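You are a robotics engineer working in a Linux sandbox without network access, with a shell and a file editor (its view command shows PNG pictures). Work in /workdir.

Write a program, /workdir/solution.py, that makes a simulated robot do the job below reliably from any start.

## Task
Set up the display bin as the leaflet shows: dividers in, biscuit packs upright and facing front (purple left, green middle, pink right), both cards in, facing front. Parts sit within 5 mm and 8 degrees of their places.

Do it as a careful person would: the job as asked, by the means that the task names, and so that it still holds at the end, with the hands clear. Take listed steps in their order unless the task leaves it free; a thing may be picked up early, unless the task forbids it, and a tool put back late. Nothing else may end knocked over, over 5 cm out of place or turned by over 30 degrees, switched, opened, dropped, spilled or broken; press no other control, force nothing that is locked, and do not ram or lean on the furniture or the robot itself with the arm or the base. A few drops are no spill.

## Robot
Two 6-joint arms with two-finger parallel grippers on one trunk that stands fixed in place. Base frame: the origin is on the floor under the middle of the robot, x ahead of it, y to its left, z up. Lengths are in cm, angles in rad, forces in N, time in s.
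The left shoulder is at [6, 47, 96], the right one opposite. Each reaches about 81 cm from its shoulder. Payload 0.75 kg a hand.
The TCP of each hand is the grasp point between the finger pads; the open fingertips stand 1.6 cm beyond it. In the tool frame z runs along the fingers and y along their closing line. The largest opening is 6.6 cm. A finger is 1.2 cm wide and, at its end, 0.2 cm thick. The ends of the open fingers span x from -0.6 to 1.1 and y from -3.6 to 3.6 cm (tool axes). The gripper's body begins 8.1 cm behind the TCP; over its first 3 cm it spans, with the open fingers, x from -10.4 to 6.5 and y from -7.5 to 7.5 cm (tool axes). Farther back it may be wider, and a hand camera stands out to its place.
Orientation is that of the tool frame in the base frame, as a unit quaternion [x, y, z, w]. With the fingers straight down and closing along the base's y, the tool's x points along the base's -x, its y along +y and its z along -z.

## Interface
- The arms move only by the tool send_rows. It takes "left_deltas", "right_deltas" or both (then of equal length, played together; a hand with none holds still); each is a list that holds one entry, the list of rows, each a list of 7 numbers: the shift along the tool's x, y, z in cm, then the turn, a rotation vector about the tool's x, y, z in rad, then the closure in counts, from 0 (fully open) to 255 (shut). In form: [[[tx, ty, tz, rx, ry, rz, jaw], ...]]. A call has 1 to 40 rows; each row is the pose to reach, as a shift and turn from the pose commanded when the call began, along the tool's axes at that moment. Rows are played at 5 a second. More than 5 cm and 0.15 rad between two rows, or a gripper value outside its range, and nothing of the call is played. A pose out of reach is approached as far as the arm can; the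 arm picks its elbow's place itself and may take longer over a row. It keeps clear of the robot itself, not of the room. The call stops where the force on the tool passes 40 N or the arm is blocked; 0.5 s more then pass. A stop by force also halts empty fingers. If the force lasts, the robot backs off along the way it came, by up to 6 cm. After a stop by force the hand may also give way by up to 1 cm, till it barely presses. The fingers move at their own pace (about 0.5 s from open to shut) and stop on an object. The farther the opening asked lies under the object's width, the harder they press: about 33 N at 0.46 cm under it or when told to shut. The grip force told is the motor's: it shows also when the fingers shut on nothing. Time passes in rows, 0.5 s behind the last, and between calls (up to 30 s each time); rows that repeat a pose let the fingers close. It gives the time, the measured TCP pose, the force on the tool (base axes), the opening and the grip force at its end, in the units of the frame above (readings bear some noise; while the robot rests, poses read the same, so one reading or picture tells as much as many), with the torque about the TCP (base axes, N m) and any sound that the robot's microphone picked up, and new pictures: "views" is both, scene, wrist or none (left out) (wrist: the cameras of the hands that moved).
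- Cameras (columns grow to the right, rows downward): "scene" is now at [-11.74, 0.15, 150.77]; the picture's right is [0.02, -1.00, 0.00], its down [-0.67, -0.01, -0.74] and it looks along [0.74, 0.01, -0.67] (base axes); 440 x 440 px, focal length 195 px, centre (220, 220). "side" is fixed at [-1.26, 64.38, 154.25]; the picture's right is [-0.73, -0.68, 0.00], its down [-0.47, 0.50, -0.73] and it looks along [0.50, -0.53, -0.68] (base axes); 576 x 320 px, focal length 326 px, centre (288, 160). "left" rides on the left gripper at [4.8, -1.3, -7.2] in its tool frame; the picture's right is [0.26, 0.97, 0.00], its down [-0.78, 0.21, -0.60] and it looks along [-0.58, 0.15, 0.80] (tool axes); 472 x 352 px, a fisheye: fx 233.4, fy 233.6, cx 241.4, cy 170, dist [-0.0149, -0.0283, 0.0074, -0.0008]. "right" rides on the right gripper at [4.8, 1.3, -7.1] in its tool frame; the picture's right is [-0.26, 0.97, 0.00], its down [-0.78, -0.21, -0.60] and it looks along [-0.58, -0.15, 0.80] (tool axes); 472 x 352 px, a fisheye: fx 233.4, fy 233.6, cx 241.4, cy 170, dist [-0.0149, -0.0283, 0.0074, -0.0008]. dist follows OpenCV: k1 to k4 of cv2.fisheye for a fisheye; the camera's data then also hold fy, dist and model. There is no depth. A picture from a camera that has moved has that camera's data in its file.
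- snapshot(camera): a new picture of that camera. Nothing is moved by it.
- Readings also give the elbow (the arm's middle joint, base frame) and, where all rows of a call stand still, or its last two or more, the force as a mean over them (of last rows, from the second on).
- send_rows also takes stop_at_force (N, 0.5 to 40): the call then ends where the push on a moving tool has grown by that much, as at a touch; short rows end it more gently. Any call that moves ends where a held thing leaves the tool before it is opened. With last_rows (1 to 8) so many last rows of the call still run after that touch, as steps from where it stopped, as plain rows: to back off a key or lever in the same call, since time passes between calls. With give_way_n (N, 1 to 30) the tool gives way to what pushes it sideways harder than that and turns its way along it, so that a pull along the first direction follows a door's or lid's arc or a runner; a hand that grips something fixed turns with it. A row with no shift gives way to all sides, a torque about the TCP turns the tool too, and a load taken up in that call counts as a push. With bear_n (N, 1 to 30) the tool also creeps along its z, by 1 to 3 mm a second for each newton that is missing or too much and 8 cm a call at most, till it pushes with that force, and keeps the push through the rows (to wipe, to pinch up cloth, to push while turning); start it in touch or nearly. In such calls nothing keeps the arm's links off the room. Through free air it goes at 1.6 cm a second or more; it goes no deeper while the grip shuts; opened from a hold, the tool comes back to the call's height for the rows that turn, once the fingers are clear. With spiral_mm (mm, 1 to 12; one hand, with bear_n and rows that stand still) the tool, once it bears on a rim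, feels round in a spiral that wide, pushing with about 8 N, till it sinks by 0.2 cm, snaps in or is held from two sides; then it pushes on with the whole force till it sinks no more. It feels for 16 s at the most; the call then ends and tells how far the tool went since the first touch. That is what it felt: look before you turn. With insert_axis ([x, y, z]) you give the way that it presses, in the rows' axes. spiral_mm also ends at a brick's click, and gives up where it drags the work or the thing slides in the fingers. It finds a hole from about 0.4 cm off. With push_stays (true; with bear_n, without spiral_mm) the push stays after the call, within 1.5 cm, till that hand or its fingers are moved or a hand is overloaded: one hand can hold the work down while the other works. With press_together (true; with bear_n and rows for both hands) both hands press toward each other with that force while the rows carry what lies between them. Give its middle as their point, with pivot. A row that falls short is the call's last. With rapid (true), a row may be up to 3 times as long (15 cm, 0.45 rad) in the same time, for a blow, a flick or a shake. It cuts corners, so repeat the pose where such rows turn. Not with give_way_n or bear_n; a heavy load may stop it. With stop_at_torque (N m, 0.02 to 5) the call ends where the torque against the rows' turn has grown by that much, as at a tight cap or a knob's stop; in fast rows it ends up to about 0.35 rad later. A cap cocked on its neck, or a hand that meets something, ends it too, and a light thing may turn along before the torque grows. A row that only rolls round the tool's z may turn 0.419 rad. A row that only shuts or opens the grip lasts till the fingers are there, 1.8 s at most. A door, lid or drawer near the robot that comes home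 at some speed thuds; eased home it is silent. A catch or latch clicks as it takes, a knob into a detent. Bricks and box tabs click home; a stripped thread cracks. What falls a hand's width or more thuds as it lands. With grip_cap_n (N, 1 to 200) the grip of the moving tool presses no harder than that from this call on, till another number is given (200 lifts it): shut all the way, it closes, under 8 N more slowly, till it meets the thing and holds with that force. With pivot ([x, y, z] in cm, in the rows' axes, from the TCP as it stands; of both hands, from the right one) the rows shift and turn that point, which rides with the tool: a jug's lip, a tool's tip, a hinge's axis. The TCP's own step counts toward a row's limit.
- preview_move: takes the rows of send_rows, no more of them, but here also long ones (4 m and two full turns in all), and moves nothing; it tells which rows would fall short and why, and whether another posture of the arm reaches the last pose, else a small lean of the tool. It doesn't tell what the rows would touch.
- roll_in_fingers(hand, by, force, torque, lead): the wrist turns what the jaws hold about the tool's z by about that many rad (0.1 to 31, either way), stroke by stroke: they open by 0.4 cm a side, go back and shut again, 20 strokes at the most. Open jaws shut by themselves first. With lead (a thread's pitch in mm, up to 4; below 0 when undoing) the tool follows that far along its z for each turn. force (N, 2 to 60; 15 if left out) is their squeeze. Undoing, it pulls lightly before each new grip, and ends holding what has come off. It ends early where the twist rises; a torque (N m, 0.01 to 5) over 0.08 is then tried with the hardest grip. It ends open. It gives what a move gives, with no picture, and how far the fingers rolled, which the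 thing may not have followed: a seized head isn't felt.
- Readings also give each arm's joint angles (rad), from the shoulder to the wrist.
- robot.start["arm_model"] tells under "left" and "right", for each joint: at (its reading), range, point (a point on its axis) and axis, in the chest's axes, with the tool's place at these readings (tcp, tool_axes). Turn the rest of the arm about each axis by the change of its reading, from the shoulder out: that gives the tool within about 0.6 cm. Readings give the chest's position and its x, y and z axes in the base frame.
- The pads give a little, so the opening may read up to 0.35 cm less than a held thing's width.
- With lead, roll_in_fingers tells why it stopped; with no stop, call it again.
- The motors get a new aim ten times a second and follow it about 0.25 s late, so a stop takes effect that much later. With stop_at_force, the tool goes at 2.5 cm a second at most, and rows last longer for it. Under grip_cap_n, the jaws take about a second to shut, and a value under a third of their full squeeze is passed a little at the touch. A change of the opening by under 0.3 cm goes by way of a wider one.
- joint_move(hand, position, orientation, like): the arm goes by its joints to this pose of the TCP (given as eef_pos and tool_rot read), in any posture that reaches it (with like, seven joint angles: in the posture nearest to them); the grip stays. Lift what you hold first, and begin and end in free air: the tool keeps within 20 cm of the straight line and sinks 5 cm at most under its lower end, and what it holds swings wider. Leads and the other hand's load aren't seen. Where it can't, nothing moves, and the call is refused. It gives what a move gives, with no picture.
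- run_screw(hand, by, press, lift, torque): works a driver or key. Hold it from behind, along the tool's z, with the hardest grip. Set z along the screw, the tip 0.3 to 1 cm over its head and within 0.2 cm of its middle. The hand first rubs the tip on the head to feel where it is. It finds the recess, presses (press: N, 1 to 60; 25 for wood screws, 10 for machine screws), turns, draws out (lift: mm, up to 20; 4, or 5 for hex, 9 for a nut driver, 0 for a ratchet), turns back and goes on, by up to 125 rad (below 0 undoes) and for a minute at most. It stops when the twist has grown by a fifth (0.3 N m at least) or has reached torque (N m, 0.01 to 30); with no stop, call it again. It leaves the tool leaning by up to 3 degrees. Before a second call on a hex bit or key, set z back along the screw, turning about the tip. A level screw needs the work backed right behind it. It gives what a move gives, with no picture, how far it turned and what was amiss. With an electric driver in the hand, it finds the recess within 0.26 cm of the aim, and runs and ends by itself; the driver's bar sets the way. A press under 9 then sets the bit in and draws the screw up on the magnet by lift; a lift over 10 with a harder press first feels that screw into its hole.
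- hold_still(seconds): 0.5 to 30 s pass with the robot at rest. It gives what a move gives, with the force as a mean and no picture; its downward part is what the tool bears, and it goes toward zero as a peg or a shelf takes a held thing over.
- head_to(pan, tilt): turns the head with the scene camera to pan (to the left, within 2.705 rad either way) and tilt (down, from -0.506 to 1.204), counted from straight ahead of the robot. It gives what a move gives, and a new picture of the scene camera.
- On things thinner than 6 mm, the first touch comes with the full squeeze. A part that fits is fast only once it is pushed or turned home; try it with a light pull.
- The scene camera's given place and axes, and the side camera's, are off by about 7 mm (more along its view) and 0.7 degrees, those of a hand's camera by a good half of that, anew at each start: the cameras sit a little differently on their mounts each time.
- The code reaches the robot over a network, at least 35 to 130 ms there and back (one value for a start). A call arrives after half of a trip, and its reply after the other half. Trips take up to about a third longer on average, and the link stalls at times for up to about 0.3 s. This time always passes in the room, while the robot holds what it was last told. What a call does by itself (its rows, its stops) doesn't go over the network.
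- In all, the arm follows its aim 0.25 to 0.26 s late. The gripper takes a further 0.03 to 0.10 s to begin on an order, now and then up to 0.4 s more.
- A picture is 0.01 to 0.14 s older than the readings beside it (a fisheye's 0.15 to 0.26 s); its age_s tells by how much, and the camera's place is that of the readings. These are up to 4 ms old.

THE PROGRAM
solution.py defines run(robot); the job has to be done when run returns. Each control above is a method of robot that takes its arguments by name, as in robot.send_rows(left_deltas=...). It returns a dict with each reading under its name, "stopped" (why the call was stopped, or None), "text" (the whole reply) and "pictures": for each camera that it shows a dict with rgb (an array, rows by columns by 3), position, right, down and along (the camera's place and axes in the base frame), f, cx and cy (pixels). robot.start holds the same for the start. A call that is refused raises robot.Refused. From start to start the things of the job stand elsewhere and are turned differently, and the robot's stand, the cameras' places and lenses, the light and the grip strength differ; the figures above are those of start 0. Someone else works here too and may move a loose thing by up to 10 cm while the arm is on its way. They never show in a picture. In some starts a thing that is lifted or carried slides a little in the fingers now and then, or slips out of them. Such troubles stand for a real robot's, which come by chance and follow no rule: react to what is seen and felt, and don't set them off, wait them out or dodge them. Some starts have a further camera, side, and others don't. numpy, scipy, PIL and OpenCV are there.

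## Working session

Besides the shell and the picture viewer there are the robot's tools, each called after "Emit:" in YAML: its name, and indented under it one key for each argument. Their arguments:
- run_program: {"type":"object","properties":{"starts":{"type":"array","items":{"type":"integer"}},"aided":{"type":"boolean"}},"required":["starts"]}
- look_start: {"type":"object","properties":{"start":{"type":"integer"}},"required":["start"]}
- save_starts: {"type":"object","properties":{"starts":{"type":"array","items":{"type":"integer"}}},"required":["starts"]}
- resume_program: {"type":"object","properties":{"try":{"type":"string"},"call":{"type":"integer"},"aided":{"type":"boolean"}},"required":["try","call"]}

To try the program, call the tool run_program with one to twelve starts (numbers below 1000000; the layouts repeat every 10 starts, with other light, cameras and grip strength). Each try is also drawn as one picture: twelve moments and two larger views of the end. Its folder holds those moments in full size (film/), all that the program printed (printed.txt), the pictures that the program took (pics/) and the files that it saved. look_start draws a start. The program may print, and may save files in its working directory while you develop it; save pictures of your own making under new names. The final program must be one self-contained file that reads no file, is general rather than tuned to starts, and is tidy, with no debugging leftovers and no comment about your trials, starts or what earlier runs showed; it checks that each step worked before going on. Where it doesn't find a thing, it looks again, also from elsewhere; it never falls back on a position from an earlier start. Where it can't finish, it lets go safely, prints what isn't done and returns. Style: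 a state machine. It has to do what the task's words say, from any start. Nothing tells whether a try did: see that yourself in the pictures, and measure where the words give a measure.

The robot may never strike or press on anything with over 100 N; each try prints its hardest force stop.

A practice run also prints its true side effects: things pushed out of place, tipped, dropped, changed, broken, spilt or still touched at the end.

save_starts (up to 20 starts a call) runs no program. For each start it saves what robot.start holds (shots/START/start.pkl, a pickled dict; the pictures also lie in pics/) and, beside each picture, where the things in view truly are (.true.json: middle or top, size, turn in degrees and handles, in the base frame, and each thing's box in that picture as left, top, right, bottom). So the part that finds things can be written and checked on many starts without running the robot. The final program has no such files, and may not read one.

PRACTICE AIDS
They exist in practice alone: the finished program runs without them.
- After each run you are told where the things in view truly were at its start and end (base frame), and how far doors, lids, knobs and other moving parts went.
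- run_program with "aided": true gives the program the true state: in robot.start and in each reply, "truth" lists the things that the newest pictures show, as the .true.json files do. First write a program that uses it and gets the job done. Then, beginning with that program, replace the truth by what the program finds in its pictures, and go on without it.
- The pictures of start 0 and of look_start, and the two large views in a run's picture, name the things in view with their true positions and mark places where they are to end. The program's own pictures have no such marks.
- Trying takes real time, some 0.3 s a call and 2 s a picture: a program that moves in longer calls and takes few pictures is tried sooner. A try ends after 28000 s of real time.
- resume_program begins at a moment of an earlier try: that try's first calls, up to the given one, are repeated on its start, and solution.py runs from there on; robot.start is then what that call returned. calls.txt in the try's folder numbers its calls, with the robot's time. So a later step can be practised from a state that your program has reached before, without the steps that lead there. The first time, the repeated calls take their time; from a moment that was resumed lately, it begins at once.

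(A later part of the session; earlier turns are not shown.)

```bash
cd /workdir; wc -l src/*; ls; ls runs | tail -20
```

```text
   149 src/a_geom.py
   254 src/b_arm.py
   235 src/c_vision.py
   303 src/d_shapes.py
   164 src/e_world.py
   345 src/f_room.py
   533 src/g_work.py
   361 src/h_job.py
  2344 total
an1.py
an10.py
an2.py
an3.py
an4.py
an5.py
an6.py
an7.py
an8.py
an9.py
ba.py
ba2.py
ba3.pkl
ba3.py
base_explore.py
build.py
cover.py
cover2.py
devtail.py
devtools.py
dv.py
ed.py
edge0.py
exp1.py
exp_a.py
exp_b.py
exp_c.py
exp_d.py
exp_e.py
exp_f.py
exp_lib.py
exp_mess.py
fake.py
finger.pkl
fitfinger.py
hyst.pkl
layouts.pkl
mont.py
pics
plan.py
runs
shots
show.py
solution.py
src
start0
t1.py
t10.py
t11.py
t12.py
t13.py
t14.py
t15.py
t16.py
t17.py
t18.py
t19.py
t2.py
t20.py
t21.py
t22.py
t23.py
t24.py
t25.py
t26.py
t27.py
t28.py
t29.py
t3.py
t4.py
t5.py
t6.py
t7.py
t8.py
t9.py
tr.py
up.py
v
026_start14
026_start15
026_start16
026_start17
026_start18
026_start19
026_start67
027_start20
027_start21
027_start22
027_start23
027_start24
027_start25
027_start26
027_start27
027_start28
027_start29
027_start30
027_start31
028_start21
```

```bash
cd /workdir; cat src/a_geom.py src/b_arm.py
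```

```text
"""Sets up the biscuit display bin: dividers, fifteen packs, price ticket and header card.

Lengths are in cm. Poses are 4x4 matrices in the base frame. A part's own frame has x along
its length, y toward its top edge and z out of its face.
"""
import itertools
from collections import Counter

import cv2
import numpy as np
from scipy.spatial import ConvexHull
from scipy.spatial.transform import Rotation


class Trouble(Exception):
    """A step did not work out."""


# ---------------------------------------------------------------- frames


def rot(vector):
    return cv2.Rodrigues(np.asarray(vector, float))[0]


def rotvec(R):
    return Rotation.from_matrix(R).as_rotvec()


def frame(R=None, p=None):
    M = np.eye(4)
    if R is not None:
        M[:3, :3] = R
    if p is not None:
        M[:3, 3] = p
    return M


def shift(x=0.0, y=0.0, z=0.0):
    return frame(p=(x, y, z))


def turn(axis, degrees):
    return frame(rot(np.eye(3)["xyz".index(axis)] * np.radians(degrees)))


def flat(x, y, z, degrees):
    return shift(x, y, z) @ turn("z", degrees)


def raised(pose, cm):
    return shift(z=cm) @ pose


def inv(M):
    return frame(M[:3, :3].T, -M[:3, :3].T @ M[:3, 3])


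def carry(M, points):
    return np.asarray(points, float) @ M[:3, :3].T + M[:3, 3]


def from_six(v):
    return frame(rot(v[3:6]), v[:3])


def to_six(M):
    return np.r_[M[:3, 3], rotvec(M[:3, :3])]


def blend(A, B, part):
    return A @ from_six(to_six(inv(A) @ B) * part)


def apart(A, B):
    """Distance in cm and angle in degrees between two poses."""
    step = to_six(inv(A) @ B)
    return np.linalg.norm(step[:3]), np.degrees(np.linalg.norm(step[3:]))


def unit(v):
    v = np.asarray(v, float)
    return v / (np.linalg.norm(v, axis=-1, keepdims=True) + 1e-12)


def heading(M):
    """Turn of a frame's x axis about the vertical, in degrees."""
    return float(np.degrees(np.arctan2(M[1, 0], M[0, 0])))


def wrap(degrees):
    return (degrees + 180.0) % 360.0 - 180.0


def spread(cm, degrees):
    """Six standard deviations from those of the shifts and those of the turns."""
    return np.r_[np.broadcast_to(cm, 3), np.radians(np.broadcast_to(degrees, 3))]


def grid(*axes):
    return np.array(list(itertools.product(*axes)), float)


def skin(low, high, spacing):
    """Points all over the faces of a box."""
    points = grid(*(np.linspace(a, b, int((b - a) / spacing) + 2) for a, b in zip(low, high)))
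    return points[(np.isclose(points, low) | np.isclose(points, high)).any(1)]


class Solids:
    """A set of convex solids, each the points with normal . point <= offset for eight planes."""

    def __init__(self, normals=None, offsets=None):
        self.normals = np.zeros((0, 8, 3)) if normals is None else np.asarray(normals, float)
        self.offsets = np.zeros((0, 8)) if offsets is None else np.asarray(offsets, float)

    @staticmethod
    def box(low, high, bevels=()):
        """A box, with up to two more planes given as (normal, point)."""
        planes = [(n, high) for n in np.eye(3)] + [(-n, low) for n in np.eye(3)] + [(unit(n), p) for n, p in bevels]
        planes += planes[:8 - len(planes)]
        return Solids([[n for n, _ in planes]], [[np.dot(n, p) for n, p in planes]])

    def __add__(self, other):
        return Solids(np.concatenate([self.normals, other.normals]), np.concatenate([self.offsets, other.offsets]))

    def at(self, pose):
        normals = self.normals @ pose[:3, :3].T
        return Solids(normals, self.offsets + normals @ pose[:3, 3])

    def heights(self, points):
        return (points @ self.normals.reshape(-1, 3).T).reshape(len(points), -1, 8) - self.offsets

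    def clearance(self, points):
        """The least distance of the points from the solids; below zero inside one."""
        return self.heights(points).max(2).min() if len(self.offsets) else np.inf

    def hide(self, points, eye):
        """Which of the points cannot be seen from the eye."""
        if not len(self.offsets) or not len(points):
            return np.zeros(len(points), bool)
        near = self.heights(points) + 0.04
        slope = self.heights(eye[None]) + 0.04 - near
        crossing = -near / np.where(np.abs(slope) < 1e-9, 1e-9, slope)
        enter = np.where(slope < -1e-9, crossing, 0).max(2).clip(0)
        leave = np.where(slope >= -1e-9, crossing, 1).min(2).clip(None, 1)
        return (enter < leave).any(1)


# ---------------------------------------------------------------- arms

UPPER_ARM, FOREARM, HAND, CRANK = 30.594, 30.0, 19.97, np.arctan(0.2)
LOWEST = np.array([-2.9, -1.2, 0.45, -2.7, 0.3, -2.95])
HIGHEST = np.array([2.9, 1.168, 2.7, 2.7, 2.1, 2.95])
WIDEST = 6.6
# How far the true arm may differ from its readings: joint zeros, joint sag, foot, hand, hand's tilt.
ERROR_SIZES = np.r_[np.radians([1.2, 0.5, 0.5, 3.0, 3.0, 3.0]), np.radians([0.3, 0.2, 0.15, 0.15]),
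                    spread(0.4, 0.25), spread(0.1, 0.15), np.radians([0.3, 0.3, 0.3])]


def finger_hulls(width):
    """Corner points of the convex pieces of both fingers, in the tool frame."""
    tip = [(-0.15, 0, 1.65), (0.8, 0, 1.65), (0.8, 0.27, 1.65), (-0.15, 0.27, 1.65), (1.65, 1.95, -2.5),
           (1.65, 0.4, -2.5), (-3.0, 0.72, -6.1), (-3.0, 2.6, -6.1), (1.0, 0.72, -6.1), (1.0, 2.6, -6.1)]
    root = [(1.6, 0.4, -2.4), (1.6, 2.0, -2.4), (2.3, 0.45, -3.7), (2.3, 2.2, -3.7), (2.45, 0.5, -4.7),
            (2.45, 2.4, -4.7), (1.5, 0.5, -7.0), (1.5, 3.0, -7.0), (-2.9, 0.7, -7.0), (-2.9, 3.0, -7.0)]
    return [(np.array(piece) + [0, width / 2, 0]) * [1, side, 1] for side in (1, -1) for piece in (tip, root)]


def finger_skin(spacing):
    """Points along the edges of a shut finger on the +y side."""
    corners = [[(-0.15, 0, 1.65), (-3.0, 0.72, -6.1)], [(-0.15, 0.27, 1.65), (-3.0, 2.6, -6.1)],
               [(0.8, 0, 1.65), (1.65, 0.4, -2.5), (2.45, 0.5, -4.7)],
               [(0.8, 0.27, 1.65), (1.65, 1.95, -2.5), (2.45, 2.4, -4.7)]]
    return np.concatenate([np.linspace(a, b, int(abs(a[2] - b[2]) / spacing) + 1)
                           for line in corners for a, b in zip(line, line[1:])])


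def fingers(opening, finger=finger_skin(0.5)):
    return np.r_[finger + [0, opening / 2, 0], (finger + [0, opening / 2, 0]) * [1, -1, 1]]


FINGER_BODY = Solids.box([-3.0, 0, -7.0], [2.45, 3.0, 1.65],
                         [([-7.75, 0, 2.85], [-0.15, 0, 1.65]), ([0, 4.15, 1.68], [0, 0.27, 1.65])])
# The rail, the bracket, the motor and the camera of a hand, and the forearm.
HAND_BOXES = (([-3.4, -7.5, -11.5], [3.2, 7.5, -6.8]), ([-10.6, -2.8, -15], [0, 2.8, -8]),
              ([-4, -4.5, -22], [4.5, 4.5, -8]), ([3, -3, -10], [6.5, 3, -6.2]))
FOREARM_BOX = ([-5, -6, -3], [5, 6, 33])
HAND_SKIN = np.concatenate([skin(*box, 3.5) for box in HAND_BOXES])
HAND_BODY = sum((Solids.box(*box) for box in HAND_BOXES), Solids())
FOREARM_SKIN, FOREARM_BODY = skin(*FOREARM_BOX, 5.1), Solids.box(*FOREARM_BOX)


def finger_bodies(opening):
    finger = FINGER_BODY.at(shift(y=opening / 2))
    return finger + finger.at(np.diag([1.0, -1, 1, 1]))


class Arm:
    """One arm: its kinematics, what is known of its errors, and its moves."""

    def __init__(self, robot, side):
        self.robot, self.side = robot, side
        self.sign = 1.0 if side == "left" else -1.0
        start = robot.start
        self.shoulder = np.add(start["arm_model"][side]["point"][1], np.round(start["chest position"], 1))
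        self.error = np.zeros(len(ERROR_SIZES))
        self.aim, self.lost, self.held = None, True, None
        self.way = np.zeros(6)
        self.opening = WIDEST
        self.note(start)
        self.goal = self.q
        picture = start["pictures"][side]
        axes = Rotation.from_matrix(np.stack([picture[key] for key in ("right", "down", "along")], 1))
        self.lens = Lens(picture)
        self.mount = inv(self.read_pose(self.q)) @ frame(axes.as_matrix(), picture["position"])

    def note(self, reply):
        R = Rotation.from_quat(reply[self.side + "_tool_rot"]).as_matrix()
        self.q = self.solve(frame(R, reply[self.side + "_eef_pos"]))
        self.width = reply[self.side + "_width"]
        if self.held:
            self.held.pose = self.pose @ self.held.grasp

    def links(self, q):
        """The frames of the turned shoulder, the forearm at the elbow, the wrist and the tool."""
        swung = frame(rot([0, 0, q[0]]), self.shoulder)
        elbow = swung @ frame(rot([0, q[1], 0])) @ frame(rot([0, q[2], 0]), [6.0, 0, 30.0])
        wrist = elbow @ frame(rot([0, 0, q[3]]), [0, 0, FOREARM]) @ frame(rot([0, q[4], 0]))
        return swung, elbow, wrist, wrist @ frame(rot([0, 0, q[5]]), [0, 0, HAND])

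    def read_pose(self, q):
        return self.links(q)[3]

    def solve(self, pose):
        """The joint angles at which the motors read this pose."""
        x, y, z = pose[:3, 3] - HAND * pose[:3, 2] - self.shoulder
        bend = np.arccos(np.clip((x * x + y * y + z * z - UPPER_ARM ** 2 - FOREARM ** 2)
                                 / (2 * UPPER_ARM * FOREARM), -1, 1))
        swing = np.arctan2(y, x)
        lean = np.arctan2(np.hypot(x, y), z) - np.arctan2(FOREARM * np.sin(bend), UPPER_ARM + FOREARM * np.cos(bend))
        M = (rot([0, 0, swing]) @ rot([0, lean + bend, 0])).T @ pose[:3, :3]
        return np.array([swing, lean - CRANK, bend + CRANK, np.arctan2(M[1, 2], M[0, 2]),
                         np.arccos(np.clip(M[2, 2], -1, 1)), np.arctan2(M[2, 1], -M[2, 0])])

    def loads(self, q):
        """Gravity's share on the shoulder, the elbow and the two first wrist joints."""
        swung, elbow, wrist, _ = self.links(q)
        hand = np.cross(wrist[:3, 2], [0, 0, -1.0])
        out = swung[:3, 0]
        shoulder = 0.02 * (elbow[:3, 3] - self.shoulder) @ out + 0.42 * elbow[:3, 2] @ out + 0.09 * hand @ swung[:3, 1]
        return np.array([shoulder, hand @ swung[:3, 1], hand @ elbow[:3, 2], hand @ wrist[:3, 1]])

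    def true_pose(self, q, error=None):
        e = (self.error if error is None else error) * ERROR_SIZES
        sag = np.r_[0, e[6:10] * (self.loads(q) - [0.8, 0.4, 0, 0.4]), 0]
        swung, _, _, tool = self.links(q + e[:6] + sag)
        foot = frame(p=self.shoulder)
        pose = foot @ from_six(e[10:16]) @ inv(foot) @ tool @ from_six(e[16:22])
        return frame(rot(swung[:3, :3] @ e[22:25]) @ pose[:3, :3], pose[:3, 3])

    @property
    def pose(self):
        return self.true_pose(self.q)

    def skin(self, q):
        """Points on the forearm, the hand and what it holds."""
        parts = [HAND_SKIN, fingers(self.width)]
        if self.held:
            parts.append(carry(self.held.grasp, self.held.skin))
        return np.r_[carry(self.true_pose(q), np.concatenate(parts)), carry(self.links(q)[1], FOREARM_SKIN)]

    def body(self, q=None):
        """The solids of the forearm and the hand, as they stand or at the given joint angles."""
        q = self.q if q is None else q
        return (HAND_BODY + finger_bodies(self.width)).at(self.true_pose(q)) + FOREARM_BODY.at(self.links(q)[1])

    def joints_for(self, pose, slack=0.0):
        """Joint angles that truly bring the tool to the pose, or None where it is out of reach."""
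        zeros = self.error[:6] * ERROR_SIZES[:6]
        aim = pose
        for _ in range(3):
            q = self.solve(aim) - zeros
            if (q < LOWEST - slack - 0.15).any() or (q > HIGHEST + slack + 0.15).any():
                return None
            miss = pose @ inv(self.true_pose(q))
            aim = miss @ aim
        q = self.solve(aim) - zeros
        inside = (q > LOWEST - slack).all() and (q < HIGHEST + slack).all()
        return q if inside else None

    def reserve(self, pose):
        """About how many cm the pose lies inside the arm's reach; below zero outside it."""
        q = self.solve(pose) - self.error[:6] * ERROR_SIZES[:6]
        wrist = np.linalg.norm(pose[:3, 3] - HAND * pose[:3, 2] - self.shoulder)
        return min(59.8 - wrist, 30 * (HIGHEST - q).min(), 30 * np.delete(q - LOWEST, 2).min())

    def over(self, pose, cm):
        """The pose raised, and drawn toward the shoulder as far as the arm's reach asks for."""
        pose = raised(pose, cm)
        return shift(*unit((self.shoulder - pose[:3, 3]) * [1, 1, 0]) * np.clip(-self.reserve(pose), 0, 2.5)) @ pose

    def command(self, q, way):
        """The pose to ask for so that the joints, moving the given ways, come to rest at q."""
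        load = self.loads(q)
        sag = np.array([0, 1 + 25 * load[0], 5.4 + 3.6 * load[1], 9.5 * load[2], 1 + 4.6 * load[3], 0])
        friction = np.array([1.7, 2.8 + 13.7 * load[0], 7.2 + 2.1 * load[1], 2.3, 3.0, 3.3])
        asked = q + (way * friction - sag) / 1000
        asked[1] = min(asked[1], HIGHEST[1] + 0.02)
        asked[2] = max(asked[2], 0.3)
        return self.read_pose(asked)

    def sync(self):
        """Makes the commanded pose known again; the hand has to be in free air."""
        aim = self.command(self.q, np.zeros(6))
        quaternion = Rotation.from_matrix(aim[:3, :3]).as_quat()
        try:
            self.note(self.robot.joint_move(hand=self.side, position=aim[:3, 3].tolist(), orientation=quaternion.tolist()))
        except self.robot.Refused:
            aim = self.read_pose(self.q)
        self.aim, self.goal, self.way, self.lost = aim, self.q, np.zeros(6), False

    def send(self, aims, **options):
        """Plays commanded poses as rows. Returns whether all were played."""
        poses = []
        for aim in aims:
            last = poses[-1] if poses else self.aim
            cm, degrees = apart(last, aim)
            count = int(max(cm / 4.6, degrees / 8.0)) + 1
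            poses += [blend(last, aim, (i + 1) / count) for i in range(count)]
        jaw = 255 * (1 - self.opening / WIDEST)
        while poses:
            rows = [to_six(inv(self.aim) @ pose) for pose in poses[:40]]
            count = next((i for i, row in enumerate(rows) if np.linalg.norm(row[3:]) > 2.0), len(rows))
            rows = [[*map(float, row), float(jaw)] for row in rows[:count]]
            reply = self.robot.send_rows(**{self.side + "_deltas": [rows]}, **options)
            self.note(reply)
            self.aim, poses = poses[count - 1], poses[count:]
            if reply["stopped"] or "out of reach" in reply["text"]:
                self.aim, self.goal, self.way = self.command(self.q, np.zeros(6)), self.q, np.zeros(6)
                self.lost = True
                return False
        return True

    def follow(self, path, **options):
        """Moves through a list of joint angles, making up for the joints' sag and friction."""
        aims = []
        for q in path:
            self.way = np.clip(self.way + (q - self.goal) / 0.002, -1, 1)
            self.goal = q
            aims.append(self.command(q, self.way))
        return self.send(aims, **options)

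    def joint_path(self, q, start=None):
        start = self.goal if start is None else start
        count = int(np.max(np.abs(q - start) * [16, 16, 12, 9, 9, 8])) + 2
        parts = np.arange(1, count + 1) / count
        return [start + (q - start) * part for part in 0.5 * parts + 0.25 * (1 - np.cos(np.pi * parts))]

    def lines(self, poses, step):
        """Moves along straight lines through the poses, by so many cm a row."""
        path = []
        for start, end in zip([self.true_pose(self.goal), *poses], poses):
            cm, degrees = apart(start, end)
            count = int(max(cm / step, degrees / (5 * step))) + 1
            path += [self.joints_for(blend(start, end, (i + 1) / count), 0.05) for i in range(count)]
        if any(q is None for q in path):
            raise Trouble(f"the {self.side} hand cannot reach along its way")
        if not self.follow(path):
            raise Trouble(f"the {self.side} hand was stopped")

    def line(self, pose, step=1.5):
        self.lines([pose], step)

    def haul(self, pose):
        """Goes to the pose against a steady drag, asking for as much more as the hand has lagged."""
        start = self.pose
        for part in [*np.linspace(0, 1, int(apart(start, pose)[0] / 1.5) + 2)[1:], 1]:
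            lag = np.clip((self.true_pose(self.goal) - self.pose)[:3, 3], -1.5, 1.5)
            self.line(shift(*lag) @ blend(start, pose, part), 0.5)

    def miss(self, pose, points):
        """How far points that ride with the tool are from where they would be with the tool at the pose."""
        return np.linalg.norm(carry(self.pose, points) - carry(pose, points), axis=1).max()

    def settle(self, pose, tolerance, points=((0, 0, 1.0),), tries=5):
        """Corrects the hand's place by its readings."""
        q, extra = self.joints_for(pose, 0.04), np.zeros(6)
        for _ in range(tries):
            if q is None or self.miss(pose, points) < tolerance:
                break
            left = q - self.q
            extra = np.where(extra * left > 0, extra, 0) + 0.35 * left
            self.goal, self.way = q, np.clip(left / 0.002, -1, 1)
            self.send([self.command(q + extra, self.way)])
        return self.miss(pose, points)

    def grip(self, opening, force=None):
        self.opening = opening
        self.send([self.aim], **({} if force is None else {"grip_cap_n": force}))
        return self.width
```

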